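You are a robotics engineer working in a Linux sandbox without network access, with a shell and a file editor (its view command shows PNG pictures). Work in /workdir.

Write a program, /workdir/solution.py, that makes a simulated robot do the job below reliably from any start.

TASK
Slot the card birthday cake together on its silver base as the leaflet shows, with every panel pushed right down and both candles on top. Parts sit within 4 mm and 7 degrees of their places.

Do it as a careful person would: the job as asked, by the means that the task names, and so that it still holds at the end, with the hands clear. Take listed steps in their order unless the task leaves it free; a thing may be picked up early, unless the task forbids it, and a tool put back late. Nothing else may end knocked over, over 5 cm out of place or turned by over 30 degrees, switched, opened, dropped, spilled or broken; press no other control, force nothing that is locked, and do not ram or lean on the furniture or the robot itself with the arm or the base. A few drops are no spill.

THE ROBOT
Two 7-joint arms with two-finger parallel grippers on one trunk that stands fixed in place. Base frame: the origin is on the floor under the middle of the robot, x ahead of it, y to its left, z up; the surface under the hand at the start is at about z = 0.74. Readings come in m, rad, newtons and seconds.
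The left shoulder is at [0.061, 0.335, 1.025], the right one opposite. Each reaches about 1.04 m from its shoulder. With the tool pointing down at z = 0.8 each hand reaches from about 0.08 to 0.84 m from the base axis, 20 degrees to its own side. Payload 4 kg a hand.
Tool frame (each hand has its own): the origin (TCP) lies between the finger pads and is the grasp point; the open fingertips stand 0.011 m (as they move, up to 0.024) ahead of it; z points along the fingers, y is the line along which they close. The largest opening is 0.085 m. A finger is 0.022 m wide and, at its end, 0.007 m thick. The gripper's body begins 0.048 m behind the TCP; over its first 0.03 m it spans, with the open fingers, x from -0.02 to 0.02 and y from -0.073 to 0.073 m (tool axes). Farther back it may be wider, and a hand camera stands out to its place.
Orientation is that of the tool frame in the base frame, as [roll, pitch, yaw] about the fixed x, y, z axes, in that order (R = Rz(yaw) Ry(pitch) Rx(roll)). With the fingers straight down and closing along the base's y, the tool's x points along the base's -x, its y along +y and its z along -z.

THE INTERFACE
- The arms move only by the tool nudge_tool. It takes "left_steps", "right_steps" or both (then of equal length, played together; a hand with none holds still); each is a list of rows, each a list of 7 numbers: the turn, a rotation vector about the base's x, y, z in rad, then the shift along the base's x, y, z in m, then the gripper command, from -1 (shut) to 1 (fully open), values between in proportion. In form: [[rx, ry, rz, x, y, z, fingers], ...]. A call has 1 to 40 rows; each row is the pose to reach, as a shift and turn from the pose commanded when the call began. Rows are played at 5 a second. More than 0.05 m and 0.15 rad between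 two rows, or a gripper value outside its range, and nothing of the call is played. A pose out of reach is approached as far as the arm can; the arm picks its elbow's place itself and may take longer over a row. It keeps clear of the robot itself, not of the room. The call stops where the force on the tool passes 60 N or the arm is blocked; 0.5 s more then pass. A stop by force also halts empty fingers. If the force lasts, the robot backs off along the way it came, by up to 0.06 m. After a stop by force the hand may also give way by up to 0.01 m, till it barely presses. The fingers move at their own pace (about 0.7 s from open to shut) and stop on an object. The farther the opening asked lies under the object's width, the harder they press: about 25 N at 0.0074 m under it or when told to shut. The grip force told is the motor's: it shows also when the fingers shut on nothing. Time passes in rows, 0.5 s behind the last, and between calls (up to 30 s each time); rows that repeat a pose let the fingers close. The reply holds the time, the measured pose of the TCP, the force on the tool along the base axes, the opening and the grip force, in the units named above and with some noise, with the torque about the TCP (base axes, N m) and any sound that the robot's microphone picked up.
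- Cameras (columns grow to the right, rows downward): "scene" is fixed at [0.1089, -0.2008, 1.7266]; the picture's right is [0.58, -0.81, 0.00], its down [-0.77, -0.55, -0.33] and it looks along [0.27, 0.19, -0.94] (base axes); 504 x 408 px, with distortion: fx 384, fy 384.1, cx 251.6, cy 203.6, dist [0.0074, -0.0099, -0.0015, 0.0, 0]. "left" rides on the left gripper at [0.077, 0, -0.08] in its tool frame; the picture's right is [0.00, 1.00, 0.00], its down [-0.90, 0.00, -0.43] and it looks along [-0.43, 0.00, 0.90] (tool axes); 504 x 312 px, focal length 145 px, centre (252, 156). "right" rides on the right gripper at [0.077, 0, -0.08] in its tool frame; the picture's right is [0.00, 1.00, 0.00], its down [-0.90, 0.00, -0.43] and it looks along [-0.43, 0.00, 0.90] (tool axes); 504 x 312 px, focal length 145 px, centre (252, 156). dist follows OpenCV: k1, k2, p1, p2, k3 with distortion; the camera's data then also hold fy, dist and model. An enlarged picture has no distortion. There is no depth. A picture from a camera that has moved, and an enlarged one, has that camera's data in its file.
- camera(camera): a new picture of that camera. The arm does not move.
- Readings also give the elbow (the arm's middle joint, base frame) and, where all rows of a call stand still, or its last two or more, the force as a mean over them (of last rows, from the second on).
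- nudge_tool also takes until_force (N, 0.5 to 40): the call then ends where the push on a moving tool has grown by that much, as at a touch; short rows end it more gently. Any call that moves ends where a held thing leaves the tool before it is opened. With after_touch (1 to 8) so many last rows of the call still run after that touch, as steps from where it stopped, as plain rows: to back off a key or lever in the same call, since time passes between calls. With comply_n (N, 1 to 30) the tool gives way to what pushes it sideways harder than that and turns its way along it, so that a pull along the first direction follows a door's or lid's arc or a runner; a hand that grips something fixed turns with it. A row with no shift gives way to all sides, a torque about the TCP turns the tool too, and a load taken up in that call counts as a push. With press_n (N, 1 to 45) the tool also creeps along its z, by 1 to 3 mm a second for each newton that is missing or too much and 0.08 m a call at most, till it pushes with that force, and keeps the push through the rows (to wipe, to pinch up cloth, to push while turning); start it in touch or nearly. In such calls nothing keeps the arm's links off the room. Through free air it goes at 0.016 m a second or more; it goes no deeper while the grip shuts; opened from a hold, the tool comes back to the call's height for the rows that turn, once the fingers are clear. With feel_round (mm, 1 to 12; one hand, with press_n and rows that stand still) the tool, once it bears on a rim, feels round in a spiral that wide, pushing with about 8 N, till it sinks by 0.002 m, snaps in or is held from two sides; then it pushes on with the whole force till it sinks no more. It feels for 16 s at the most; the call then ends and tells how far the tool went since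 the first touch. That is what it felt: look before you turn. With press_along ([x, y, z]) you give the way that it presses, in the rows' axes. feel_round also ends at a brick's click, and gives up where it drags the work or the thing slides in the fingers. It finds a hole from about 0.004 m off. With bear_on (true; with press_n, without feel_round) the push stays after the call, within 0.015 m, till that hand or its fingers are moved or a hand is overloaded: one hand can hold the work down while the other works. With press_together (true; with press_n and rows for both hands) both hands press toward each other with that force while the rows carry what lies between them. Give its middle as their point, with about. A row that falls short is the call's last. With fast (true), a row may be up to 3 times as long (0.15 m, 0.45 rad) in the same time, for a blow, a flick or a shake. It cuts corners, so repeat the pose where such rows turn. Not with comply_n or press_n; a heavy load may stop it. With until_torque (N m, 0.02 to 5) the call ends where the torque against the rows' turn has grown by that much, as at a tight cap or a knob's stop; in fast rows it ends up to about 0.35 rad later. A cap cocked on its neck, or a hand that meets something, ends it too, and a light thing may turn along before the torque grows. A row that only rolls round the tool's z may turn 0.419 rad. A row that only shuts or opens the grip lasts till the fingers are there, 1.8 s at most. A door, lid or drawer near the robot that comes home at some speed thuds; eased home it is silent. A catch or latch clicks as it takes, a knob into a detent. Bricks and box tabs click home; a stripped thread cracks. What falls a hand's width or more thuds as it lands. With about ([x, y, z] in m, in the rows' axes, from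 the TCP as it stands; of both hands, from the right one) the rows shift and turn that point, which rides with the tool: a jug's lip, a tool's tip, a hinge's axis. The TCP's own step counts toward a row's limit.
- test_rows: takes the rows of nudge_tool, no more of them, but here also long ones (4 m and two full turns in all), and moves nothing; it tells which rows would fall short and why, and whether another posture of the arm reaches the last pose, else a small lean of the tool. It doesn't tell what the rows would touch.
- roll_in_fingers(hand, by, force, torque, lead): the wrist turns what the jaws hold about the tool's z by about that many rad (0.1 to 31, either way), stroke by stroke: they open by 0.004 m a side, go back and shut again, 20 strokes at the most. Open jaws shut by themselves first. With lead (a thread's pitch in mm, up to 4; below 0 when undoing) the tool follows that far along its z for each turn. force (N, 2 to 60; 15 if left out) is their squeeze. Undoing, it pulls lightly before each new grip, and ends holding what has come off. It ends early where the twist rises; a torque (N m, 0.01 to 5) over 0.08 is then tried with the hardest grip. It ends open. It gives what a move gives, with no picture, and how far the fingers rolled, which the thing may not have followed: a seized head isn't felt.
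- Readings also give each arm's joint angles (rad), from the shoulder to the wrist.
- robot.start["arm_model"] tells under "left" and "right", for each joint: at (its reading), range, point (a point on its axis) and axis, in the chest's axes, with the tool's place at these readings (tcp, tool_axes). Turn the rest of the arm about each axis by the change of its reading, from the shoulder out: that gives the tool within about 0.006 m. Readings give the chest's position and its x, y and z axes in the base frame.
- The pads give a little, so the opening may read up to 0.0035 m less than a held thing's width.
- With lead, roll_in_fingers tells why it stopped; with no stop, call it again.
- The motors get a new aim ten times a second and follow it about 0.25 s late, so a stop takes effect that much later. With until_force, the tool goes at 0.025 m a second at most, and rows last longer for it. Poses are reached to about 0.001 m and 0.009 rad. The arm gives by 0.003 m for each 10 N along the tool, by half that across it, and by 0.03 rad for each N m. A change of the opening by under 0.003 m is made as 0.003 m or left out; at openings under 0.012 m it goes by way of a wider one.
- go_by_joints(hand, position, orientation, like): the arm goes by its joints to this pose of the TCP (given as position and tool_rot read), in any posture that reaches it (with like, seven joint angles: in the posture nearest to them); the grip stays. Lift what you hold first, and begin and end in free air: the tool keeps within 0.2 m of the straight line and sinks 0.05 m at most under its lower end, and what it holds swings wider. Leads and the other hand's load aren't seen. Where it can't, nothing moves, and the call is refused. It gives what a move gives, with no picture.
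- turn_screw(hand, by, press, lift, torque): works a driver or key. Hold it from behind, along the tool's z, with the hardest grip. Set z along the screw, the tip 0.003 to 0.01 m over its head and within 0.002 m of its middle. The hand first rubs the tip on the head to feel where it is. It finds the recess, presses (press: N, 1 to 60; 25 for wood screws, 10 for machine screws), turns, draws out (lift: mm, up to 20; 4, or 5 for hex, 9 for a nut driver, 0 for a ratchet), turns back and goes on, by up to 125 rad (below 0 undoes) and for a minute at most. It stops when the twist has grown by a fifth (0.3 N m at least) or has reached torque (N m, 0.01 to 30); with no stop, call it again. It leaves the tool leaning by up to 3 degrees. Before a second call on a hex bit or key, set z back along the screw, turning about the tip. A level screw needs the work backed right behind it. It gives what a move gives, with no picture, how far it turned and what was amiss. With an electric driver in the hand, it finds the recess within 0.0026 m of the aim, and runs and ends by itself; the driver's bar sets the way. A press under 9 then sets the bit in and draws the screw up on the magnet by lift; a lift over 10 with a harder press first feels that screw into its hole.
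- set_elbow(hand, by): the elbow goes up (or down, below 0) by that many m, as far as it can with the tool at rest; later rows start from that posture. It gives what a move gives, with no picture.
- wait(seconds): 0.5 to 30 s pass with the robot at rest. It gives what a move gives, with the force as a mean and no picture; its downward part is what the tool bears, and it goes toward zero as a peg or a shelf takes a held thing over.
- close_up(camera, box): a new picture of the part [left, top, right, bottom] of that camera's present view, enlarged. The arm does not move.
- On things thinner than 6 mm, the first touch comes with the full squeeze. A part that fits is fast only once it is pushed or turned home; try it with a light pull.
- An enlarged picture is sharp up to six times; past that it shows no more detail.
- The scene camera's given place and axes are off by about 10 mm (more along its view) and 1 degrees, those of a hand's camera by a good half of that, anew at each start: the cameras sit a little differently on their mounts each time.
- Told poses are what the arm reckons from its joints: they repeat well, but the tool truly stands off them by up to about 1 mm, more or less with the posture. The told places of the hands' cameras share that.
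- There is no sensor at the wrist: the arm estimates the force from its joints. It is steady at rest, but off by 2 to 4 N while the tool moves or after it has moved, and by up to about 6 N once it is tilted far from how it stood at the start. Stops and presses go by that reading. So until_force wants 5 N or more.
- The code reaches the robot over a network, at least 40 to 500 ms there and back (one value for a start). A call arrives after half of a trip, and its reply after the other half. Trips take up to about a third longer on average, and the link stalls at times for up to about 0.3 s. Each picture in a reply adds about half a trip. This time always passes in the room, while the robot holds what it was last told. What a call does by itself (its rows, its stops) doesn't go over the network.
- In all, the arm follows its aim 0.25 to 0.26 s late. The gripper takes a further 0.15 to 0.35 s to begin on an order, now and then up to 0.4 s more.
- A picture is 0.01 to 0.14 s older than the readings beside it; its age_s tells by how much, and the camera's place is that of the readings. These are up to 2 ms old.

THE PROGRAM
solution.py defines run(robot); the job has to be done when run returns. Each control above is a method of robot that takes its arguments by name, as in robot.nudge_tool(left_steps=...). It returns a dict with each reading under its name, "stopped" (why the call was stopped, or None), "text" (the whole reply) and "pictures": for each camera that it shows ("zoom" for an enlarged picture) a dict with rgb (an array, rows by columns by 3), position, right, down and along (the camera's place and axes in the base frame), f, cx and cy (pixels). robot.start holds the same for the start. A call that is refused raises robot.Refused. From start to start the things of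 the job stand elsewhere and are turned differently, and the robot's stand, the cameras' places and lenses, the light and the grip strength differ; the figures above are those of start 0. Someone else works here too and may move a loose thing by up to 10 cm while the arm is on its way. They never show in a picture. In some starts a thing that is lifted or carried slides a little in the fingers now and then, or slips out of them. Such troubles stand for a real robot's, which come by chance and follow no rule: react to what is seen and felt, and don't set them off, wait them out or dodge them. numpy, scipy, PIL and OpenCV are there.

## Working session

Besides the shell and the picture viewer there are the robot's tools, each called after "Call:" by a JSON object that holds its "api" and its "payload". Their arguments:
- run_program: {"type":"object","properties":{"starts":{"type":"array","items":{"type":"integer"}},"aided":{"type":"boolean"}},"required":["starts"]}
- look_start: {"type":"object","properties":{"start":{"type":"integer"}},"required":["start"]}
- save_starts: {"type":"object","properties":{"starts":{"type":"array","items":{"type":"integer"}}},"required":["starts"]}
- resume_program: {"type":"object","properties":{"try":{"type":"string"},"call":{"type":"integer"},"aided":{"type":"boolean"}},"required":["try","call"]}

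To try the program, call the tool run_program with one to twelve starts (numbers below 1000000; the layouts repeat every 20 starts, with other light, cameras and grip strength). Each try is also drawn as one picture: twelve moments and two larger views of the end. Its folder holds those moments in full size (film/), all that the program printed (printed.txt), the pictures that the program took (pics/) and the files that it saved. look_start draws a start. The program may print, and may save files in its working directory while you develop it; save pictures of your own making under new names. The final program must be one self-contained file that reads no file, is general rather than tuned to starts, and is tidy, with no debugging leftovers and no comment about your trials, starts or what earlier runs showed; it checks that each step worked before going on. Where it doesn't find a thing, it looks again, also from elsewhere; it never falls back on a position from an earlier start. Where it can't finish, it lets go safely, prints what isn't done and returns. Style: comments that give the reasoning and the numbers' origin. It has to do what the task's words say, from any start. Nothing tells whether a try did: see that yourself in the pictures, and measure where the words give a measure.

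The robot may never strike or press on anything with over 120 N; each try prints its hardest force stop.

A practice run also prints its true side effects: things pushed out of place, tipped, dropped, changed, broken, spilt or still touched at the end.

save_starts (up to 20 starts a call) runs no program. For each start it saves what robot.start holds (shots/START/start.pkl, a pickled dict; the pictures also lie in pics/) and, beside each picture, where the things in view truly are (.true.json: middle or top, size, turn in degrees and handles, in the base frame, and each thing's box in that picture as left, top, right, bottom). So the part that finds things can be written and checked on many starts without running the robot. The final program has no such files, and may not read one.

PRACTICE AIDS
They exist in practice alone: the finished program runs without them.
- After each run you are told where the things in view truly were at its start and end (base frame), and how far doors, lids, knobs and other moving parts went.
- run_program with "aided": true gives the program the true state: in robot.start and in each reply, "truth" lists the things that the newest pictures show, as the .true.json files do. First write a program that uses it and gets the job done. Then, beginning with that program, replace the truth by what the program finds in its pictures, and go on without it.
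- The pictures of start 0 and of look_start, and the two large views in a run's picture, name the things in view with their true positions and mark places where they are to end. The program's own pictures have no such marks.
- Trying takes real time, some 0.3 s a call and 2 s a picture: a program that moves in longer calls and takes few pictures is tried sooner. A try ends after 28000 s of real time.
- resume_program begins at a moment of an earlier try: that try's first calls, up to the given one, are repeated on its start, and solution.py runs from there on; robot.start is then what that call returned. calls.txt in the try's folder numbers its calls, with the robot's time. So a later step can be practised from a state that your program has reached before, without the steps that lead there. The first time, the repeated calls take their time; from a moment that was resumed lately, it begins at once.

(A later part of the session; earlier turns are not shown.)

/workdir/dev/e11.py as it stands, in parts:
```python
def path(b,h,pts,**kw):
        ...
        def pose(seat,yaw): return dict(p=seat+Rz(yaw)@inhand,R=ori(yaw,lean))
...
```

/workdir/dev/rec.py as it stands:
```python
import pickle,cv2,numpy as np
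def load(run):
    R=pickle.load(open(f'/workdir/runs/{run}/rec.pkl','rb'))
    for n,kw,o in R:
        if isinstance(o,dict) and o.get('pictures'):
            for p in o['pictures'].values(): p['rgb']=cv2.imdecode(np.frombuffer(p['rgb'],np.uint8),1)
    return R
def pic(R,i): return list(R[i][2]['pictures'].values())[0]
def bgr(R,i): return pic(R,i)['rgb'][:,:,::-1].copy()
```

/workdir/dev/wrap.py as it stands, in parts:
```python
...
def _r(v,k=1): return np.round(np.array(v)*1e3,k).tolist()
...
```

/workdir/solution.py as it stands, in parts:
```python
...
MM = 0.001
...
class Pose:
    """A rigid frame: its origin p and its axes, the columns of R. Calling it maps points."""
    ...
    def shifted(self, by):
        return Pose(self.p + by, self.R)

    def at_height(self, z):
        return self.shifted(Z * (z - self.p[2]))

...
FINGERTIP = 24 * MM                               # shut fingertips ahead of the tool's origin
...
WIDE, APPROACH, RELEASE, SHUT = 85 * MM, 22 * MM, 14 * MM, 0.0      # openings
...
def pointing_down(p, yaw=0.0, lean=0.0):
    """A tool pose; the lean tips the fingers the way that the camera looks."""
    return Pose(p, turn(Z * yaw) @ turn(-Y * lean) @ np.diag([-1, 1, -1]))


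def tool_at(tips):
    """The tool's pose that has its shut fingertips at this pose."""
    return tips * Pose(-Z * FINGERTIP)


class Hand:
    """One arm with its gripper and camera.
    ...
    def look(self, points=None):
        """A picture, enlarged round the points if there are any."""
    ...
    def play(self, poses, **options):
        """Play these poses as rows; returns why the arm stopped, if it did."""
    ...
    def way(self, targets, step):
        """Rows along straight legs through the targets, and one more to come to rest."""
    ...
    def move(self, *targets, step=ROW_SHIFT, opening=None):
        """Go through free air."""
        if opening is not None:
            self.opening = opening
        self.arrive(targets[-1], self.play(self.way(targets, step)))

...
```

View /workdir/runs/065_start408/film.png

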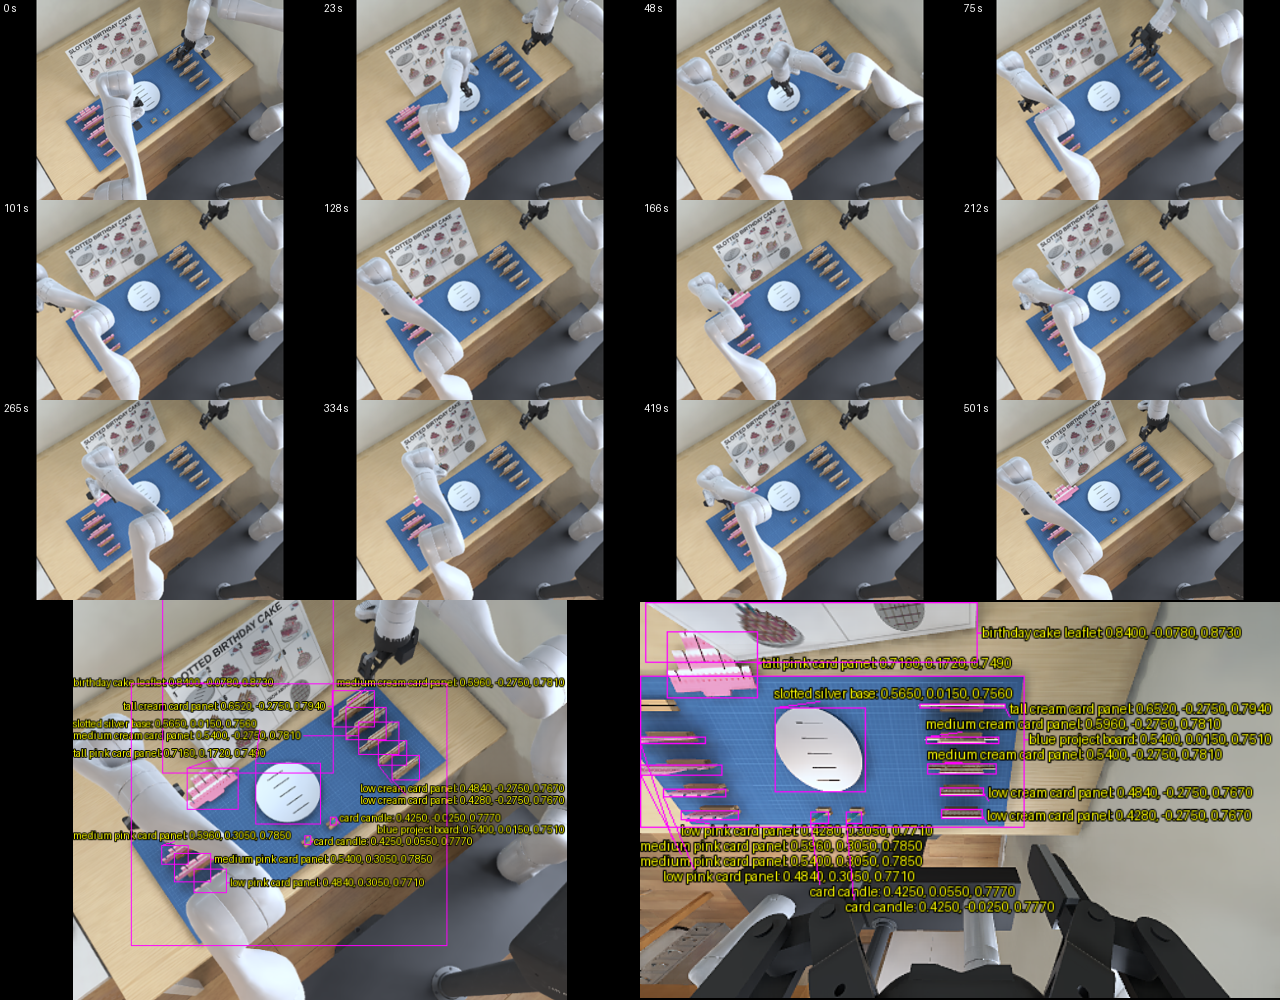

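```bash
cd /workdir; cat src/e_push.py
```

```text
# -------------------------------------------------------------------- pushing a fallen part

# Boxes round the shut gripper and its camera, in mm: from and to along the tool's x, half the
# size along its y, and the height over the fingertips at which each begins.
GRIPPER = [(-11, 11, 11, 0), (-13, 13, 32, 38), (-17, 17, 45, 49), (-25, 25, 60, 68),
           (25, 100, 25, 85)]
FINGER_X, FINGER_Y = 11 * MM, 7 * MM              # half the size of the shut tips
PUSH_STEP = 2 * MM
TRAVELS = np.arange(70)[:, None] * PUSH_STEP      # the lengths of push that are thought through


def hull(boxes):
    """Points all over the boxes' undersides, in the tool's axes from the fingertips."""
    return np.array([(x, y, -z) for low, high, half, z in boxes
                     for x in np.linspace(low, high, (high - low) // 6 + 2)
                     for y in np.linspace(-half, half, half // 3 + 2)]) * MM


class Clutter:
    """Maps of the table, made of points on the board, on the tops of blocks and round cards.

    heights, undersides: how high things are, and how much room there is under them.
    inside: the distance to the board's edge. room: that to the nearest thing; negative within it.
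    """
    STEP, CELLS = 2 * MM, 600

    def __init__(self, board, blocks, cards):
        self.board = board[0, 2]
        self.corner = flat(board).mean() - self.STEP * self.CELLS / 2 * (1 + 1j)
        heights = np.full([self.CELLS] * 2, self.board - BOARD_THICKNESS)
        points = np.vstack([board, *blocks, *cards])
        np.maximum.at(heights, self.cells(flat(points)), points[:, 2])
        heights = ndimage.grey_closing(heights, 2)

        undersides = np.full_like(heights, np.inf)
        points = np.vstack([*(block * [1, 1, 0] for block in blocks), *cards])
        np.minimum.at(undersides, self.cells(flat(points)), points[:, 2])
        self.undersides = np.nan_to_num(ndimage.minimum_filter(undersides, 3), posinf=0)

        # The leaflet stands somewhere behind the board, and leans back by 0.19 over 0.26.
        behind = self.corner.real + self.STEP * np.arange(self.CELLS) - board[:, 0].max()
        self.heights = heights + (behind[:, None] - 20 * MM).clip(0) * 0.26 / 0.19
        distance = partial(ndimage.distance_transform_edt, sampling=self.STEP)
        self.inside = distance(heights > self.board - MM)
        free = self.heights < self.board + MM
        self.room = distance(free) - distance(~free)

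    def cells(self, spots):
        spots = (spots - self.corner) / self.STEP + (0.5 + 0.5j)
        return tuple(k.astype(int).clip(0, self.CELLS - 1) for k in (spots.real, spots.imag))

    def stops(self, cells, z):
        """Whether something is in the way of a card's edge at that height."""
        return (self.heights[cells] > z + 5 * MM) & (self.undersides[cells] < z + 2 * MM)

    def height(self, points, margin=0.0):
        """The greatest height within the margin round each point."""
        widened = ndimage.maximum_filter(self.heights, 2 * round(margin / self.STEP) + 1)
        return widened[self.cells(flat(points))]

    def floor(self, tips, yaw, boxes):
        """How low the fingertips may go at these spots for these boxes to stay 2 mm clear."""
        points = pointing_down([0, 0, 0], yaw)(hull(boxes)) + unflat(tips)[..., None, :]
        return (self.height(points, 2 * MM) - points[..., 2]).max(axis=-1)


class Berth:
    """Where and how a fallen part has to lie to be scooped up.

    It lies at the board's near edge, in the gap between the candles' and the panels' holders. A
    panel's top points to the middle and a little outward, which brings one end of the top tier
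    past the edge while the centre of mass is still on the board. The narrow candle has to point
    well outward for that.
    """
    OUTWARD = 0.22

    def __init__(self, board, part, near):
        middle = (board[:, 1].min() + board[:, 1].max()) / 2
        self.part, self.side = part, 1 if near[1] > middle else -1
        self.y = middle + self.side * 0.157
        self.edge = board[abs(board[:, 1] - self.y) < 0.01, 0].min()
        outward, self.inset = (self.OUTWARD, 11 * MM) if part.tiers else (1.1, 8 * MM)
        self.up = np.exp(-1j * self.side * (QUARTER + outward))

    def cost(self, middle, up):
        """About how far a part has to be pushed to get here.

        It first has to come into the gap, then to be turned while it lies 0.06 from the edge,
        where it cannot fall off, and only then to come to the edge.
        """
        askew, aside = abs(np.angle(up / self.up)), abs(middle.imag - self.y)
        inside, out_of_gap = middle.real - self.edge - self.inset, ramp(aside, 0.04, 0.1)
        to_gap = (aside - 5 * MM).clip(0) + 0.2 * out_of_gap
        to_turn = 0.06 * askew * (1 - out_of_gap)
        too_near = 1.2 * (0.06 * ramp(askew, 0.2, 0.7) - inside).clip(0)
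        to_edge = 0.5 * inside + (inside - 0.2).clip(0)
        return to_gap + to_turn + too_near + to_edge

    def grip(self, pose):
        """Where the fingers, running 7 mm beside the board, meet the part's top; or None."""
        part, lane = self.part, self.edge - FINGER_X - 7 * MM
        top, along = pose(Z * part.height), pose.R[:, 0]
        askew = abs(np.angle(flat(pose.R[:, 2]) / self.up))
        if askew > 0.25 or abs(part.middle(pose)[1] - self.y) > 0.03:
            return None
        if not part.tiers:                        # the pads have to cover most of the flame
            return np.r_[lane, pose(Z * FLAME_MIDDLE)[1:]] if top[0] < lane + 5 * MM else None
        offset = (lane - top[0]) / along[0]
        return top + along * offset if abs(offset) < part.tiers[-1][0] / 2 - 3 * MM else None


def plan_pinches(part, pose, clutter):
    """Free tool poses round the top edge of a leaning part, each with the part's place in it.

    The tool may stand up to 35 degrees steeper than the part, which swings into line as it is
    lifted. The open fingers take 11 mm more room on each side.
    """
    pose = pose.yawed(0 if pose.R[0, 0] < 0 else np.pi)
    boxes = [(low, high, half + 11, z) for low, high, half, z in GRIPPER]
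    swept = np.vstack([hull(boxes) - Z * back for back in (0, 0.015, 0.03)])
    ends = [side * (width / 2 - FINGER_X) for width, _ in part.tiers[-1:] for side in (1, -1)]
    for steeper, along in itertools.product((0, 0.2, 0.4, 0.6), [0, *ends]):
        square = pointing_down([along, 0, part.height - 0.8 * part.grip_depth])
        tips = pose * square * Pose(R=turn(X * steeper * np.sign(pose.R[2, 1])))
        points = tips(swept)
        if -tips.R[2, 2] > np.cos(0.5) and (points[:, 2] > clutter.height(points, 4 * MM)).all():
            yield tool_at(tips), tool_at(square).inverse()


@dataclass
class Push:
    cost: float
    start: Pose          # of the tool
    end: Pose
    on_floor: bool       # the tips have to run on what the part lies on
    goal: np.ndarray     # where the part's middle should end


def line_up(edges, front, half):
    """Lanes 4 mm apart for fingers that run along the real axis against a card's edges.

    The fingers reach so far to the front and to each side. Returns where they come down in each
    lane, 8 mm behind the card, which edge point they meet, and whether they may slide off it:
    they do unless the edge runs on to both sides.
    """
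    lanes = np.arange(edges.imag.min() + 2 * MM, edges.imag.max(), 4 * MM)

    def within(aside, band):
        return np.where(abs(edges.imag - lanes[:, None] - aside) < band, edges.real, 1)

    met = within(0, half + 4 * MM).argmin(axis=1)
    flanks = [within(aside, 2 * MM).min(axis=1) for aside in (-8 * MM, 8 * MM)]
    glancing = np.maximum(*flanks) > edges.real[met] + 8 * MM
    return edges.real[met] - front - 8 * MM + 1j * lanes, met, glancing


def slide(edges, tips, front, half):
    """How the card shifts and spins, by step and lane, as the fingers run through these spots.

    A push d at r from the centre of mass turns a sliding card by (r x d) / (r^2 + s), where s is
    its mean squared radius.
    """
    spread, lanes = np.mean(abs(edges) ** 2), np.arange(tips.shape[1])
    shift, spin, states = np.zeros(len(lanes), complex), np.ones(len(lanes), complex), []
    for tip in tips:
        arms = edges * spin[:, None]
        ahead = arms + (shift - tip)[:, None]
        depth = np.where(abs(ahead.imag) < half, front - ahead.real, 0)
        arm, depth = arms[lanes, depth.argmax(axis=1)], depth.max(axis=1).clip(0, 2 * PUSH_STEP)
        turned = -arm.imag * depth / (spread + abs(arm) ** 2)
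        shift, spin = shift + depth - 1j * turned * arm, spin * np.exp(1j * turned)
        states.append((shift, spin))
    return np.swapaxes(states, 0, 1)


def judge_slide(part, rim, shifts, spins, clutter):
    """Whether the card gets so far without bumping or falling off, and how hemmed in it ends."""
    middle = flat(rim).mean()
    centres, far = middle + shifts, abs(shifts)
    cells = clutter.cells(centres[..., None] + (flat(rim) - middle) * spins[..., None])
    room = clutter.room[cells]
    # Where it touches something already, the maps' error is allowed for: 3 mm deeper into it.
    touching = clutter.height(rim, 4 * MM) > rim[:, 2] + 5 * MM
    least_room = np.where(touching, clutter.room[clutter.cells(flat(rim))].clip(max=0) - 3 * MM, 0)
    bumps = (clutter.stops(cells, rim[:, 2]) & (room < least_room)).any(axis=-1)
    # The longer the push and the smaller the card, the farther it strays: keep that far from the
    # board's edges. One that lies nearer than that already may only go a short way along them.
    stray = 0.15 if part.tiers else 0.3
    as_now = clutter.inside[clutter.cells(middle)] - clutter.STEP + stray * (far - 25 * MM).clip(0)
    topples = clutter.inside[clutter.cells(centres)] < np.minimum(as_now, 6 * MM + stray * far)
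    safe = np.logical_and.accumulate(~bumps & ~topples & (abs(np.angle(spins)) < 0.9))
    return safe, 1 - ramp(room, 0, 20 * MM).mean(axis=-1)


def plan_pushes(part, pose, clutter, berth):
    """Straight pushes with the shut fingers that nothing is in the way of, each at its best length.

    The fingers come about square to the card's edges, with their narrow sides or their backs
    first. The rounded backs tend to climb on a card that lies on the floor, so that costs extra.
    """
    rim = pose(part.outline())[::2]
    middle, up = flat(rim).mean(), flat(pose.R[:, 2])
    if clutter.inside[clutter.cells(flat(rim))].max() < 4 * MM:     # no push gets it back up
        return
    angles = np.angle(up) + np.add.outer(np.arange(4) * QUARTER, [-0.25, 0, 0.25]).ravel()
    for angle, backs in itertools.product(angles, (False, True)):
        way, yaw = np.exp(1j * angle), nearest_yaw(angle + backs * QUARTER, np.pi)
        face = (FINGER_Y + 3 * MM, FINGER_X) if backs else (FINGER_X, FINGER_Y)
        edges = (flat(rim) - middle) / way
        starts, met, glancing = line_up(edges, *face)
        shifts, spins = slide(edges, starts + TRAVELS, *face)
        tips, goals = middle + (starts + TRAVELS) * way, middle + shifts * way
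        safe, hemmed_in = judge_slide(part, rim, shifts * way, spins, clutter)

        # The fingers meet the card's edge 8 to 35 mm over their tips, or run on the floor.
        levels = np.maximum.accumulate(clutter.floor(tips, yaw, GRIPPER))
        ground = clutter.floor(tips[0], yaw, GRIPPER[:1])
        on_ground = (levels == ground) & (ground < clutter.board + HOLDER + MM)
        edge = rim[met, 2] - levels
        on_floor = edge <= 8 * MM
        meets = (edge < 35 * MM) & (edge > np.where(on_ground, -3 * MM, 8 * MM))

        costs = (berth.cost(goals, up * spins) + 0.1 * hemmed_in + 0.05 * TRAVELS
                 + 0.1 * (glancing | on_floor & backs))
        costs[~(safe & meets & (abs(shifts) > 2 * MM))] = np.inf
        for lane, k in enumerate(costs.argmin(axis=0)):
            if costs[k, lane] < np.inf:
                z = levels[k, lane] + (0 if on_floor[k, lane] else 3 * MM)
                start, end = (tool_at(pointing_down(spot, yaw).at_height(z))
                              for spot in unflat(tips[[0, k], lane]))
                yield Push(costs[k, lane], start, end, on_floor[k, lane], unflat(goals[k, lane]))
```

```bash
cd /workdir; ls runs/065_start408/film; python - <<'EOF'
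import cv2,glob,numpy as np,sys
sys.path.insert(0,'dev')
from rec import *
fs=sorted(glob.glob('runs/065_start408/film/*'))
ims=[cv2.imread(f) for f in fs]
print([i.shape for i in ims][:2])
R=load('065_start408')
sel=[0,1,2,3,4,11]
row=[cv2.resize(ims[k],(420,340)) for k in sel]
z=[cv2.resize(bgr(R,i),(420,340)) for i in (47,60,207)]
cv2.imwrite('view/v408.png',np.vstack([np.hstack(row[:3]),np.hstack(row[3:]),np.hstack(z)]))
EOF
```

```text
00_0s.png
01_23s.png
02_48s.png
03_75s.png
04_101s.png
05_128s.png
06_166s.png
07_212s.png
08_265s.png
09_334s.png
10_419s.png
11_501s.png
[(400, 640, 3), (400, 640, 3)]
```

View /workdir/view/v408.png

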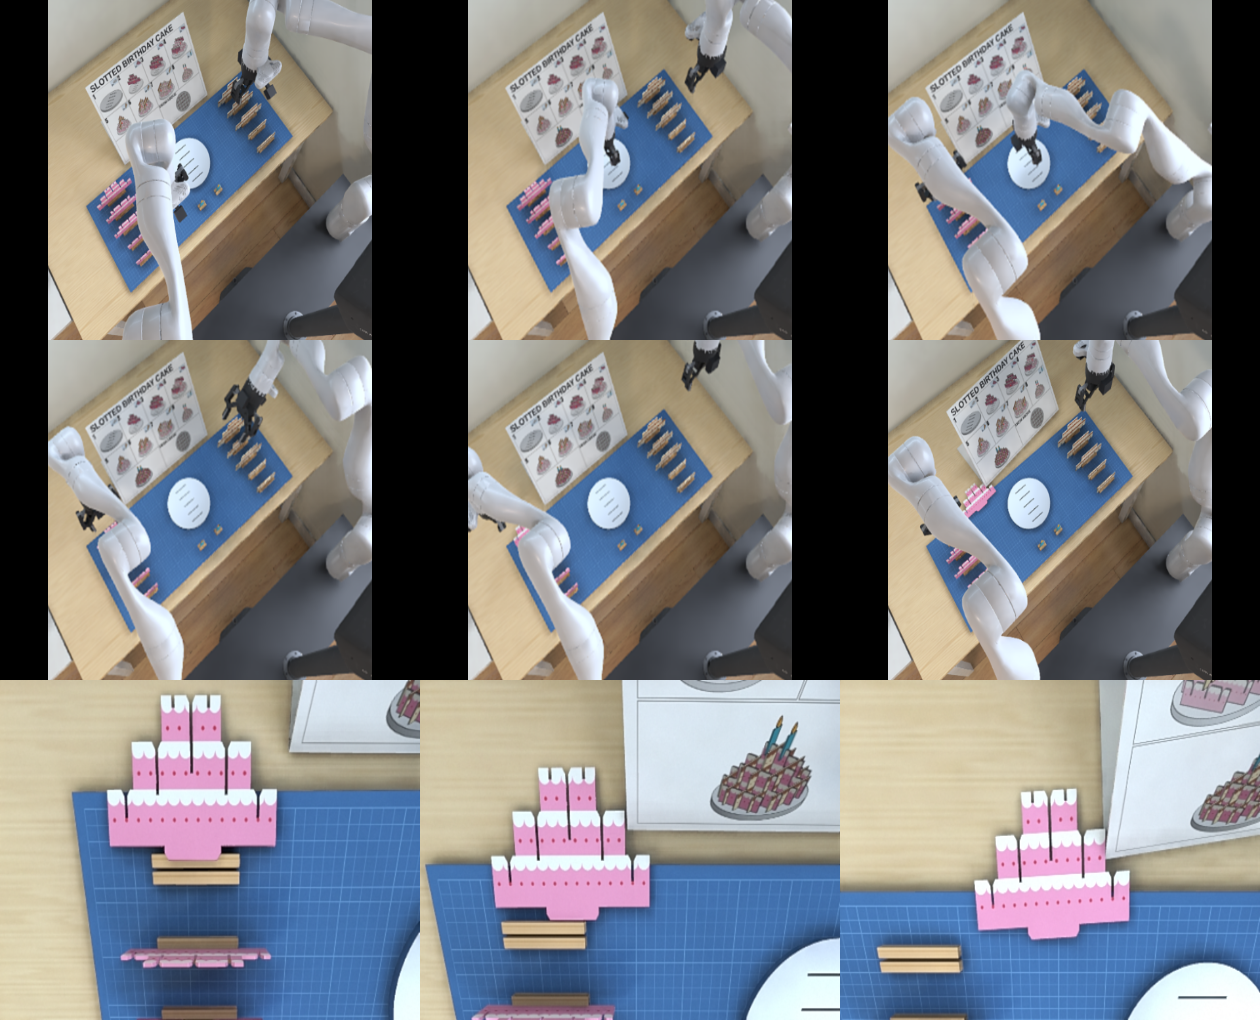

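```bash
cd /workdir; cat dev/rs.sh; cat dev/drop.py; cat dev/x14.py | head -60; cat dev/regress.py | head -60; ls cases | head -50
```

```text
#!/bin/bash
# short rescue log of a run
python - "$@" <<'P'
import sys,re
for run in sys.argv[1:]:
    print('==',run); on=False; none=0; push=''; line=''
    for l in open('/workdir/runs/%s/log.txt'%run):
        l=re.sub(r'\.0\b','',l.strip()); w=l.split()
        if 'FORCED' in l or 'slipped out' in l: on=True
        if not on or re.search(r'unwind|swing None|track_base|note |survey|TROUBLE #\d+ forced',l): continue
        if ' push short' in l: push+=' [%s%s]'%(w[4],'!' if w[-1]=='stop' else ''); continue
        if 'match_fallen None' in l or 'candle None' in l and 'match' in l or 'match_standing None' in l: none+=1; continue
        l=re.sub(r'^\S+ ','',l); l=re.sub(r' \([\d.]+s\)| panel| None| tyaw \S+| cost \d+| score','',l).replace(', ',',').replace('match_','').replace('floor ','')
        m=re.search(r' err \[(.*?)\]',l)
        if m: l=l.replace(m.group(0),' e%.0f'%sum(float(v)**2 for v in m.group(1).split(','))**.5)
        if none: l='(%d none) '%none+l
        if ' shove ' in l: print(l+push,end=' | ')
        elif re.search(' (lower|press_down|take|regrip) ',l) and 'False' not in l: pass
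        else: print(l+push)
        none=0; push=''
        if re.search(r'#\d+ add ',l): on=False
P

# ======== dev: forced drops ========
_DROP={'n':0,'rng':None}
_play=Hand.play
def _dplay(self,poses,**o):
    if _DROP['n'] and self.held and not o and len(poses)>6:
        _DROP['n']-=1
        k=int(_DROP['rng'].integers(1,len(poses)-2)) if _DROP.get('k') is None else _DROP['k']
        chunk=poses[:k+3]
        rows=[[*turn_between(self.aim.R,p.R),*(p.p-self.aim.p),-1 if i<k else 2*.010/WIDE-1] for i,p in enumerate(chunk)]
        rep=self.robot.nudge_tool(**{self.name+'_steps':np.array(rows).tolist()}); self.read(rep); self.aim=self.pose if rep['stopped'] else chunk[-1]
        _log('FORCED DROP #%d row %d of %d at'%(len(_REC)-1,k,len(poses)),_r(self.pose.p,0))
        self.held=None; self.set_fingers(SHUT)
        raise Slipped('forced')
    return _play(self,poses,**o)
Hand.play=_dplay
def _seed(robot):
    _DROP['rng']=np.random.default_rng(int(np.asarray(robot.start['pictures']['scene']['rgb']).sum())%100000)
# forced drops in a whole job: each candle is dropped once on its first carry
_take=Job.take
def _dtake(job,part,pose):
    _take(job,part,pose)
    k=job.parts.index(part)
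    if k in _DROP['which']: _DROP['which'].remove(k); _DROP['n']=1; _DROP['k']=int(_DROP['rng'].choice([1,2,2,3,4,5,6,7,8,9,10,12,14]))
Job.take=_dtake
_dplay0=Hand.play
def _dplay2(self,poses,**o):
    if _DROP['n'] and _DROP.get('k') is not None and len(poses)>6: _DROP['k']=min(_DROP['k'],len(poses)-3)
    return _dplay0(self,poses,**o)
Hand.play=_dplay2
_run2=run
def run(robot):
    _seed(robot)
    _DROP['which']=[10,11]
    _run2(robot)
"""Current vision on the captured calls; prints where it differs."""
import sys,glob,os,types,pickle,numpy as np,time
sys.path.insert(0,'/workdir/dev')
from rec import *
S=types.ModuleType('sol'); sys.modules['sol']=S
exec(''.join(open(f).read() for f in sorted(glob.glob('/workdir/src/*.py'))),S.__dict__)
if __name__=='__main__':
  parts={p.name:p for p in S.leaflet()}; n=0; D=[]; T=[]
  for f in sorted(glob.glob('/workdir/cases/%s*.pkl'%(sys.argv[1] if len(sys.argv)>1 else ''))):
    run=os.path.basename(f)[:-4]; R=load(run)
    for c in pickle.load(open(f,'rb')):
        v=S.View(pic(R,c['i']),S.Pose(*c['mount'])); t=time.time()
        r=getattr(S,c['fn'])(v,parts[c['part']],S.Pose(*c['guess'])); n+=1; T.append(time.time()-t)
        if (r is None)!=(c['res'] is None): print(run,c['i'],c['fn'],c['part'],'was',c['res'] is not None,'now',r is not None)
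        elif r is not None:
            d=(r.p-c['res'][0])*1e3; D.append(np.linalg.norm(d))
            if D[-1]>0.5: print(run,c['i'],c['fn'],c['part'],'moved',d.round(1))
  print(n,'cases; median move %.3f; time max %.1f mean %.2f'%(np.median(D),max(T),np.mean(T)))
013_start12.pkl
013_start5.pkl
013_start7.pkl
014_start11.pkl
014_start2.pkl
014_start24.pkl
014_start25.pkl
014_start27.pkl
014_start28.pkl
014_start30.pkl
014_start34.pkl
028_start100.pkl
028_start101.pkl
028_start102.pkl
028_start103.pkl
028_start104.pkl
028_start105.pkl
028_start106.pkl
028_start107.pkl
028_start108.pkl
028_start109.pkl
028_start110.pkl
028_start111.pkl
```

```bash
cd /workdir; cat src/c_parts.py
```

```text
# -------------------------------------------------------------------------- seeing the parts

def board_area(view, places):
    """Which of a grid's places lie within the outline of the largest blue patch."""
    labels, count = ndimage.label(view.sample(view.board(), places, outside=0) > 0.5)
    if not count:
        raise Trouble("the board is not in view")
    largest = labels == 1 + np.bincount(labels.ravel())[1:].argmax()
    hull = cv2.convexHull(np.argwhere(largest.T))
    return cv2.fillConvexPoly(np.zeros(labels.shape, np.uint8), hull, 1) > 0


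def survey(view, base, part):
    """Rough poses of what may be this part on the board, the likeliest first.

    A candle is a teal patch. A panel is a long patch that is not blue, within the board's
    outline, and pink or not; its length tells its size well enough to sort by.
    """
    step = 1.5 * MM
    level = base.p + Z * (part.height / 2 - BASE_THICKNESS)
    places = grid(level, 0.48, step)
    on_board = ndimage.binary_erosion(board_area(view, places), iterations=4)
    # Whatever is seen through the space over the base belongs to the cake.
    sight = (view.camera.p - places) / (view.camera.p[2] - level[2])
    for height in np.linspace(0, NOTCH_SEAT + CANDLE_HEIGHT, 5):
        passes = places + sight * (base.p[2] + height - level[2])
        on_board &= length(passes[..., :2] - base.p[:2]) > BASE_RADIUS * (1 - 5 * height) + 5 * MM

    thing = view.teal() if part.colour == "teal" else 1 - view.board()
    labels, _ = ndimage.label(on_board & (view.sample(thing, places, outside=0) > 0.5),
                              np.ones((3, 3)))
    pink = view.sample(view.pink(), places, outside=0)
    found = []
    for label in 1 + np.flatnonzero(np.bincount(labels.ravel())[1:] * step ** 2 > 30 * MM ** 2):
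        patch = labels == label
        points = places[patch]
        way = np.linalg.eigh(np.cov(points.T))[1][:, -1]
        along = (points - points.mean(axis=0)) @ way
        middle = points.mean(axis=0) + way * (along.max() + along.min()) / 2
        foot = middle + Z * (part.tab - part.height / 2)
        colour = "pink" if pink[patch].mean() > 0.15 else "cream"
        if part.colour == "teal":
            found.append((-len(points), upright(foot, QUARTER)))
        elif part.colour == colour and np.ptp(along) > 0.6 * part.width:
            # Of two alike the farther goes first: that frees the nearer one's face to be seen.
            doubt = abs(np.ptp(along) - part.width) - 0.1 * middle[0]
            found.append((doubt, upright(foot, np.arctan2(way[1], way[0]))))
    # Patches farther to the side are cut by the picture's edge.
    return [pose for _, pose in sorted(found, key=lambda entry: entry[0])
            if abs(pose.p[1] - view.camera.p[1]) < 0.41]


def dot_rows(part):
    """The panel's printed dots, tier by tier, less those that a slit cuts.

    Slits go half way through the height at their place: from above on pink panels, from below
    on cream ones.
    """
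    widths = np.array([width for width, _ in part.tiers])
    slits = SLOTS[abs(SLOTS) < part.width / 2]
    slit_ends = np.array([TIER_TOPS[(widths > 2 * abs(x)).sum() - 1] / 2 for x in slits])
    rows = []
    for (width, count), z in zip(part.tiers, DOT_HEIGHTS):
        cuts = z + DOT_RADIUS > slit_ends if part.colour == "pink" else z - DOT_RADIUS < slit_ends
        xs = (np.arange(count) - (count - 1) / 2) * width / count
        whole = (abs(xs[:, None] - slits[cuts]) > DOT_RADIUS + SLOT_WIDTH / 2).all(axis=1)
        rows.append(xs[whole, None] * X + z * Z)
    return rows


def find_dots(view, distance):
    """Pixels of small red blobs (by the Hessian's determinant), for dots at this distance.

    A dot answers with 0.06 even when it is blurred and seen aslant. The red over green of the
    card is about 0 or more, that of the board's grid, which has the dots' pitch, under -0.3.
    """
    sigma = max(1.0, 0.65 * DOT_RADIUS * view.f / distance)
    red, uu, vv, uv, du, dv = (ndimage.gaussian_filter(view.ratio("r", "g"), sigma, order=order)
                               for order in ((0, 0), (0, 2), (2, 0), (1, 1), (0, 1), (1, 0)))
    det = uu * vv - uv ** 2
    blob = np.sqrt(np.maximum(det, 0)) * sigma ** 2 * (uu < 0)
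    peak = (blob == ndimage.maximum_filter(blob, 2 * int(sigma) + 3)) & (blob > 0.03) & (red > -0.1)
    v, u = np.nonzero(peak)
    to_summit = np.c_[(uv * dv - vv * du)[peak], (uv * du - uu * dv)[peak]] / det[peak][:, None]
    order = np.argsort(-blob[peak])
    return (np.c_[u, v] + to_summit)[order[length(to_summit[order]) < 1.2][:200]]


def match_dots(view, rows, guess, normal, freedom, plausible):
    """A panel's pose from these rows of dots, or None. It may have moved square to the normal.

    Any two blobs that lie one pitch apart may be two neighbours in a row. The best few of the
    poses that follow are fitted. Both end dots must show, as a shift by a pitch fits the rest.
    """
    model = np.vstack(rows)
    distance = length(guess(model.mean(axis=0)) - view.camera.p)
    pixels = find_dots(view, distance)
    trials = []
    for row in map(guess, rows):
        along, gaps = row[-1] - row[0], length(np.diff(row, axis=0))
        pitch = gaps.min()
        middles = ((row[1:] + row[:-1]) / 2)[gaps < 1.5 * pitch]
        seen = view.onto_plane(pixels, row[0], normal)
        for i, j in np.argwhere(abs(length(seen[:, None] - seen) - pitch) < 0.07 * pitch):
            way = seen[j] - seen[i]
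            R = turn(normal * np.arctan2(np.cross(along, way) @ normal, along @ way))
            trials += [Pose((seen[i] + seen[j]) / 2 - R @ middle, R) * guess for middle in middles]
    trials = list(filter(plausible, trials))
    if not trials:
        return None
    tree, pixel_mm = cKDTree(pixels), distance / view.f / MM

    def nearest(points):
        """The distance in mm from each point to the nearest blob, and that blob."""
        apart, index = tree.query(view.project(points))
        return apart * pixel_mm, pixels[index]

    doubts = nearest(np.array([pose(model) for pose in trials]))[0].clip(max=2.5).sum(axis=1)
    best, best_share = None, 0.6
    for pose in (trials[k] for k in np.argsort(doubts)[:6]):
        face = model + Y * CARD / 2 * np.sign(pose.inverse()(view.camera.p)[1])
        for limit in (2.5, 1.5, 0.8):
            apart, blobs = nearest(pose(face))
            hit = apart < limit
            pose = fit_pose(pose, lambda p: (view.project(p(face)) - blobs)[hit].ravel() * pixel_mm,
                            freedom, noise=0.1)
        hit = nearest(pose(face))[0] < 0.5
        if hit[0] and hit[len(rows[0]) - 1] and hit.mean() > best_share:
            best, best_share = pose, hit.mean()
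    return best


def match_print(view, part, poses):
    """For each pose, how much of the panel's print shows where it puts it, from 0 to 1.

    Each tier ends in a band of icing: white on the pink card, brown on the cream one.
    """
    heights = np.arange(HOLDER + MM / 2, part.height, MM)
    tier = np.searchsorted(TIER_TOPS, heights)
    along = np.array(part.tiers)[tier, :1] * np.linspace(-0.46, 0.46, 16)
    points = np.array([pose(along[..., None] * X + heights[:, None, None] * Z) for pose in poses])
    icing = TIER_TOPS[tier] - heights < ICING
    pink, brown = view.pink(), view.brown()
    pale = (1 - pink) * (1 - brown) * (1 - view.board())
    card, band = (pink, pale) if part.colour == "pink" else (pale, brown)
    return (view.sample(card, points[:, ~icing], 0).mean(axis=(1, 2))
            * view.sample(band, points[:, icing], 0).mean(axis=(1, 2)))


def candle_outline(camera, low, high):
    """The silhouette of the teal body between two heights, for a camera in the candle's frame."""
    points, normals = [], []
    for side in (-1, 1):
        for z in np.linspace(low + 2 * MM, high - 2 * MM, 14):
            points.append([side * CANDLE_WIDTH / 2, 0, z])
            normals.append(side * X)
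        for x in np.linspace(5, 7, 5) * MM:       # beside the slit below and the flame above
            points.append([side * x, 0, low if low == 0 else high])
            normals.append(-Z if low == 0 else Z)
    points, normals = np.array(points), np.array(normals)
    # Where the camera sees the card's cut edge, the silhouette is that of the far face.
    edge_shows = ((camera - points) * normals).sum(axis=1) > 0
    points[:, 1] = np.where(edge_shows, -1, 1) * np.sign(camera[1]) * CARD / 2
    return points, normals, Y


def match_candle(view, guess, low, high, freedom):
    """The candle's pose from its teal body between two heights, or None.

    A coarse search over the free changes for teal inside the outline and none outside it
    starts the edge fit.
    """
    teal = view.teal()
    outline = points, normals, _ = candle_outline(guess.inverse()(view.camera.p), low, high)
    ticks = [np.linspace(-reach, reach, 15) if reach else [0] for reach in freedom]
    trials = [guess.varied(change) for change in itertools.product(*ticks)]
    flanks = np.array([points - normals * 2 * MM, points + normals * 2 * MM])
    inside, outside = view.sample(teal, np.array([pose(flanks) for pose in trials]), 0).sum(2).T
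    pose = trials[(inside - outside).argmax()]
    pose, edges = fit_outline(view, teal, 0.3, pose, outline, freedom, [3 * MM, 2 * MM])
    return pose if edges.agreeing(pose, within=0.8) > 0.7 * len(points) else None


def match_standing(view, part, guess):
    """The pose of the part that stands upright within 0.04 m of the guess, or None."""
    if part.tiers:
        pose = match_dots(view, dot_rows(part), guess, Z, [3 * MM, 3 * MM, MM, 0.02, 0.01, 0.05],
                          lambda trial: length(trial.p - guess.p) < 0.04)
    else:
        places = grid(guess(Z * (HOLDER + CANDLE_BODY) / 2), 0.04, MM)
        teal = ndimage.gaussian_filter(view.sample(view.teal(), places, outside=0), 5)
        middle = Pose(places[np.unravel_index(teal.argmax(), teal.shape)], guess.R)
        pose = match_candle(view, middle.at_height(guess.p[2]), HOLDER + 4 * MM, CANDLE_BODY,
                            [6 * MM, 6 * MM, 0, 0, 0, 1.0])
    # The board's height is known better than the dots tell it.
    return pose and upright(pose(Z * part.height / 2), pose.yaw).at_height(guess.p[2])


def match_held(view, part, guess):
    """The pose of the held part, or None. It can only have slid between the pads' faces."""
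    if part.tiers:
        return match_dots(view, dot_rows(part), guess, guess.R[:, 1],
                          [0.01, MM, 0.01, 0.005, 0.1, 0.005],
                          lambda trial: length(trial.p - guess.p) < 0.04
                          and length(turn_between(guess.R, trial.R)) < 0.4)
    return match_candle(view, guess, 0, CANDLE_HEIGHT - part.grip_depth - 2 * MM,
                        [16 * MM, 0, 12 * MM, 0, 0.5, 0])


def match_fallen(view, part, clutter, standing):
    """The pose of a panel that lies or leans somewhere in the picture, or None.

    Any two blobs may be the ends of its bottom row of dots, unless they lie on one row of a
    standing panel; the row's length then tells their distance. The icing and the other dots tell
    how the panel is rolled round that row, and it can neither reach into what it rests on nor
    float over it.
    """
    rows, outline, to_row = dot_rows(part), part.outline(), Pose(-Z * DOT_HEIGHTS[0])
    row, board = to_row(rows[0]), Z * clutter.board
    distance = length(view.onto_plane(view.size / 2, board, Z) - view.camera.p)
    pixels = find_dots(view, distance)
    tree, pixel_mm = cKDTree(pixels), distance / view.f / MM

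    def nearest(points):
        apart, index = tree.query(view.project(points))
        return (apart * pixel_mm).clip(max=2).mean(axis=-1), pixels[index]

    rays = view.onto_plane(pixels, board, Z) - view.camera.p
    pairs = np.triu(length(rays[:, None] - rays) > np.ptp(row) / 2)       # not seen end on
    for other, pose in standing:
        for z in DOT_HEIGHTS[:len(other.tiers)]:
            along, across, _ = abs(pose.inverse()(view.onto_plane(pixels, pose(Z * z), Z))).T
            on_row = (along < other.width / 2 + 10 * MM) & (across < 6 * MM)
            pairs &= ~np.outer(on_row, on_row)
    # A row that slopes has its ends at different distances: ratios 3 % apart cover 35 degrees.
    first, last = (rays[k, None] for k in np.nonzero(pairs))
    last = last * 1.03 ** np.arange(-10, 11)[:, None]
    nearer = np.ptp(row) / length(last - first)[..., None]
    first, last = view.camera.p + first * nearer, view.camera.p + last * nearer
    lowest = np.minimum(first, last)[..., 2] - clutter.board
    first, last = (end[(lowest > -0.03) & (lowest < 0.09)] for end in (first, last))
    lines = first[:, None] + (last - first)[:, None] * (row[:, :1] / np.ptp(row) + 0.5)
    # Rows inside of what is known to stand there are those of other panels.
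    within = clutter.height(lines, 8 * MM) > lines[..., 2].clip(clutter.board + HOLDER) + 5 * MM
    lines = lines[within.mean(axis=1) < 0.8]
    doubts, blobs = nearest(lines)
    order = np.argsort(doubts)[:(doubts < 1.3).sum()]
    # The best slope of each pair is enough.
    _, firsts = np.unique(blobs[order][:, [0, -1]].reshape(-1, 4), axis=0, return_index=True)

    rolls = [Pose(R=turn(X * roll)) * to_row for roll in np.radians(np.arange(0, 360, 2))]
    best, best_score = None, 0.35                 # the right pose scores 0.45 to 0.9
    for k in order[np.sort(firsts)[:12]]:
        way = (lines[k, -1] - lines[k, 0]) / np.ptp(row)
        slope = Pose(R=turn(-Y * np.arcsin(way[2])))
        line = fit_pose(upright(lines[k].mean(axis=0), np.angle(flat(way))) * slope,
                        lambda p: (view.project(p(row)) - blobs[k]).ravel() * pixel_mm,
                        [0.02, 0.02, 0.05, 0, 0.3, 0.05], noise=0.1)
        poses = [line * roll for roll in rolls]
        dots = np.array([pose(np.vstack(rows)) for pose in poses])
        rims = np.array([pose(outline) for pose in poses])
        gaps = rims[..., 2] - clutter.height(rims)
        sunk = ramp(-gaps, 0, 10 * MM).mean(axis=1)
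        afloat = ramp(gaps.min(axis=1), 5 * MM, 40 * MM)
        # Rolls mirrored about the line of sight look alike: the one on its head is less likely.
        on_head = 0.15 * ramp(np.array([-pose.R[2, 2] for pose in poses]), 0.3, 0.5)
        scores = match_print(view, part, poses) - nearest(dots)[0] / 2 - sunk - afloat - on_head
        if scores.max() > best_score:
            best, best_score = poses[scores.argmax()], scores.max()
    return best


def locate_patches(views, colour):
    """Where patches of this colour may be: the points where their rays from two views meet."""
    def rays(view):
        labels, _ = ndimage.label(colour(view) > 0.5)
        large = 1 + np.flatnonzero(np.bincount(labels.ravel())[1:] > 10)
        pixels = np.reshape(ndimage.center_of_mass(labels > 0, labels, large), (-1, 2))[:, ::-1]
        return view.rays(pixels) @ view.camera.R.T

    eyes = np.array([view.camera.p for view in views])
    for first, second in itertools.product(*map(rays, views)):
        reaches = np.linalg.lstsq(np.c_[first, -second], eyes[1] - eyes[0], rcond=None)[0]
        ends = eyes + reaches[:, None] * [first, second]
        if length(ends[1] - ends[0]) < 4 * MM:
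            yield ends.mean(axis=0)


def match_fallen_candle(views, standing):
    """The pose of a candle that is not one of the standing ones, from two pictures, or None.

    The middles of its flame and its body, 25 mm apart, give its axis. It is rolled round that
    till teal shows inside its long sides and not outside them.
    """
    known = [pose(Z * FLAME_MIDDLE) for part, pose in standing if not part.tiers]
    rolls = np.radians(np.arange(0, 180, 3))
    sides = np.array([[x, 0, z] for x in (-1, 1) for z in np.linspace(0.3, 0.9, 8)])
    inside, outside = (sides * [CANDLE_WIDTH / 2 + by, 0, CANDLE_BODY] for by in (-2 * MM, 2 * MM))
    flames, bodies = locate_patches(views, View.flame), locate_patches(views, View.teal)
    best, best_score = None, 0.5                  # the right pose scores 0.75 and more
    for flame, body in itertools.product(flames, bodies):
        apart = length(flame - body)
        if abs(apart - 25 * MM) > 7 * MM or (length(known - flame) < 12 * MM).any():
            continue
        axis = Pose(flame, Rotation.align_vectors([flame - body], [Z])[0].as_matrix())
        poses = [axis * upright(-Z * FLAME_MIDDLE, roll) for roll in rolls]
        points = np.array([[pose(inside), pose(outside)] for pose in poses])
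        teal = np.mean([view.sample(view.teal(), points, outside=0) for view in views], axis=(0, 3))
        scores = ndimage.gaussian_filter1d(teal[:, 0] - teal[:, 1], 4, mode="wrap")
        if scores.max() > best_score:
            best, best_score = poses[scores.argmax()], scores.max()
    return best
```

```bash
cd /workdir; cat > dev/y0.py <<'EOF'
# resume helper: rebuilds the hands from a fresh reading
def _fresh(robot):
    o=dict(robot.wait(seconds=0.5)); o['pictures']={h:robot.camera(camera=h)['pictures'][h] for h in ('left','right')}
    robot.start=o
    return Hand(robot,'left'),Hand(robot,'right')
def _tr(robot,hand,name):
    hand.look()
    return [(t['name'][:9],_r(t['centre']),t['yaw'],t['tilt']) for t in _ST['truth'] if name in t['name']]
EOF
cat > dev/y1.py <<'EOF'
def _run(robot):
    L,R=_fresh(robot)
    print(_tr(robot,L,'tall pink'))
    def drag(a,b,n):
        t=tool_at(pointing_down([*a,0.75],np.pi))
        L.move(t.at_height(0.88),t.shifted(Z*0.02),opening=SHUT)
        L.play(L.way([t.shifted(-Z*0.01)],5*MM),until_force=5)
        o=_ST['last']; print('touch',_r(L.pose.p-Z*FINGERTIP),o['left_ft_force'],_tr(robot,L,'tall pink'))
        e=Pose([*b,L.pose.p[2]],t.R)
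        s=L.play(L.way([e],5*MM),press_n=n)
        o=_ST['last']; print('end',s,_r(L.pose.p-Z*FINGERTIP),o['left_ft_force'],_tr(robot,L,'tall pink'))
        print(_REC[-2][2]['text'][:300])
        L.aim=L.pose; L.move(L.pose.at_height(0.9)); print(_tr(robot,L,'tall pink'))
    drag((0.70,0.308),(0.69,0.27),4)
    drag((0.69,0.27),(0.675,0.27),8)
EOF
cat src/*.py dev/wrap.py dev/y0.py dev/y1.py > solution.py
```

```text
(no output)
```

Call:
{"api": "resume_program", "payload": {"try": "065_start408", "call": 47, "aided": true}}

```text
start 408: the program crashed; ended at 110 s after 17 calls; force stops 0; side effects: none; picture: runs/066_start408/film.png
truly, at the start (base frame, m): low pink card panel middle [0.428, 0.305, 0.771], turned -90.0 degrees; medium pink card panel middle [0.597, 0.305, 0.785], turned -90.0 degrees; tall pink card panel middle [0.653, 0.305, 0.798], turned -90.0 degrees; medium pink card panel middle [0.541, 0.305, 0.785], turned -90.0 degrees; low pink card panel middle [0.484, 0.305, 0.771], turned -90.0 degrees; low cream card panel middle [0.484, -0.275, 0.767], turned -90.0 degrees; medium cream card panel middle [0.54, -0.275, 0.781], turned -90.0 degrees; tall cream card panel middle [0.652, -0.275, 0.794], turned -90.0 degrees; medium cream card panel middle [0.596, -0.275, 0.781], turned -90.0 degrees; low cream card panel middle [0.428, -0.275, 0.767], turned -90.0 degrees; card candle middle [0.425, 0.055, 0.777], turned -90.0 degrees; card candle middle [0.425, -0.025, 0.777], turned -90.0 degrees; slotted silver base middle [0.565, 0.015, 0.756], turned -90.0 degrees; blue project board middle [0.54, 0.015, 0.751], turned -90.0 degrees; birthday cake leaflet middle [0.817, 0.012, 0.873], turned -90.0 degrees
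truly, at the end (base frame, m): low pink card panel middle [0.428, 0.305, 0.771], turned -90.0 degrees; medium pink card panel middle [0.597, 0.305, 0.785], turned -90.0 degrees; tall pink card panel middle [0.692, 0.293, 0.754], turned -90.0 degrees; medium pink card panel middle [0.541, 0.305, 0.785], turned -90.0 degrees; low pink card panel middle [0.484, 0.305, 0.771], turned -90.0 degrees; low cream card panel middle [0.484, -0.275, 0.767], turned -90.0 degrees; medium cream card panel middle [0.54, -0.275, 0.781], turned -90.0 degrees; tall cream card panel middle [0.652, -0.275, 0.794], turned -90.0 degrees; medium cream card panel middle [0.596, -0.275, 0.781], turned -90.0 degrees; low cream card panel middle [0.428, -0.275, 0.767], turned -90.0 degrees; card candle middle [0.425, 0.055, 0.777], turned -90.0 degrees; card candle middle [0.425, -0.025, 0.777], turned -90.0 degrees; birthday cake leaflet middle [0.817, 0.012, 0.873], turned -90.0 degrees; slotted silver base middle [0.565, 0.015, 0.756], turned -90.0 degrees; blue project board middle [0.54, 0.015, 0.751], turned -90.0 degrees
[('tall pink', [705.0, 307.0, 753.0], -90.0, 104)]
touch [701.7, 308.1, 757.4] [-2.2, 0.1, 0.7] [('tall pink', [705.0, 307.0, 753.0], -90.0, 104)]
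end None [690.6, 272.0, 759.6] [-2.2, 5.0, 6.3] [('tall pink', [702.0, 296.0, 753.0], -90.0, 104)]
clock: 101.7
left_position: [0.6906, 0.272, 0.7836]
left_tool_rot: [-3.133, -0.004, -0.005]
left_ft_force: [-2.2, 5.0, 6.3]
left_ft_torque: [-0.07, -0.29, -0.06]
left_width: 0.0
left_grasp_force: 10.9
left_joint angles: [0.168, 1.018, 0.169, 1.066, -0.155, 1.065, 0.003]
left_elbow: [0.4139, 0.276, 1
[('tall pink', [698.0, 293.0, 754.0], -90.0, 105)]
touch [690.2, 270.0, 759.7] [-4.0, 1.4, 1.1] [('tall pink', [698.0, 293.0, 754.0], -90.0, 105)]
end None [681.4, 270.3, 761.5] [6.4, -0.2, 6.4] [('tall pink', [694.0, 293.0, 754.0], -90.0, 106)]
clock: 108.0
left_position: [0.6814, 0.2703, 0.7855]
left_tool_rot: [3.133, -0.016, -0.005]
left_ft_force: [6.4, -0.2, 6.4]
left_ft_torque: [0.42, -0.25, -0.01]
left_width: 0.0
left_grasp_force: 10.8
left_joint angles: [0.157, 0.983, 0.147, 1.136, -0.152, 1.014, 0.007]
left_elbow: [0.4071, 0.28, 1.2
Traceback (most recent call last):
  File "solution.py", line 2000, in run
    try: _run(_Rec(robot))
         ~~~~^^^^^^^^^^^^^
  File "solution.py", line 2028, in _run
    drag((0.69,0.27),(0.675,0.27),8)
    ~~~~^^^^^^^^^^^^^^^^^^^^^^^^^^^^
  File "solution.py", line 2026, in drag
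    L.aim=L.pose; L.move(L.pose.at_height(0.9)); print(_tr(robot,L,'tall pink'))
                  ~~~~~~^^^^^^^^^^^^^^^^^^^^^^^
  File "solution.py", line 888, in move
    self.arrive(targets[-1], self.play(self.way(targets, step)))
    ~~~~~~~~~~~^^^^^^^^^^^^^^^^^^^^^^^^^^^^^^^^^^^^^^^^^^^^^^^^^
  File "solution.py", line 882, in arrive
    raise Trouble(f"the {self.name} hand did not get there: {stopped or 'out of reach'}")
<run_path>.Trouble: the left hand did not get there: out of reach
```

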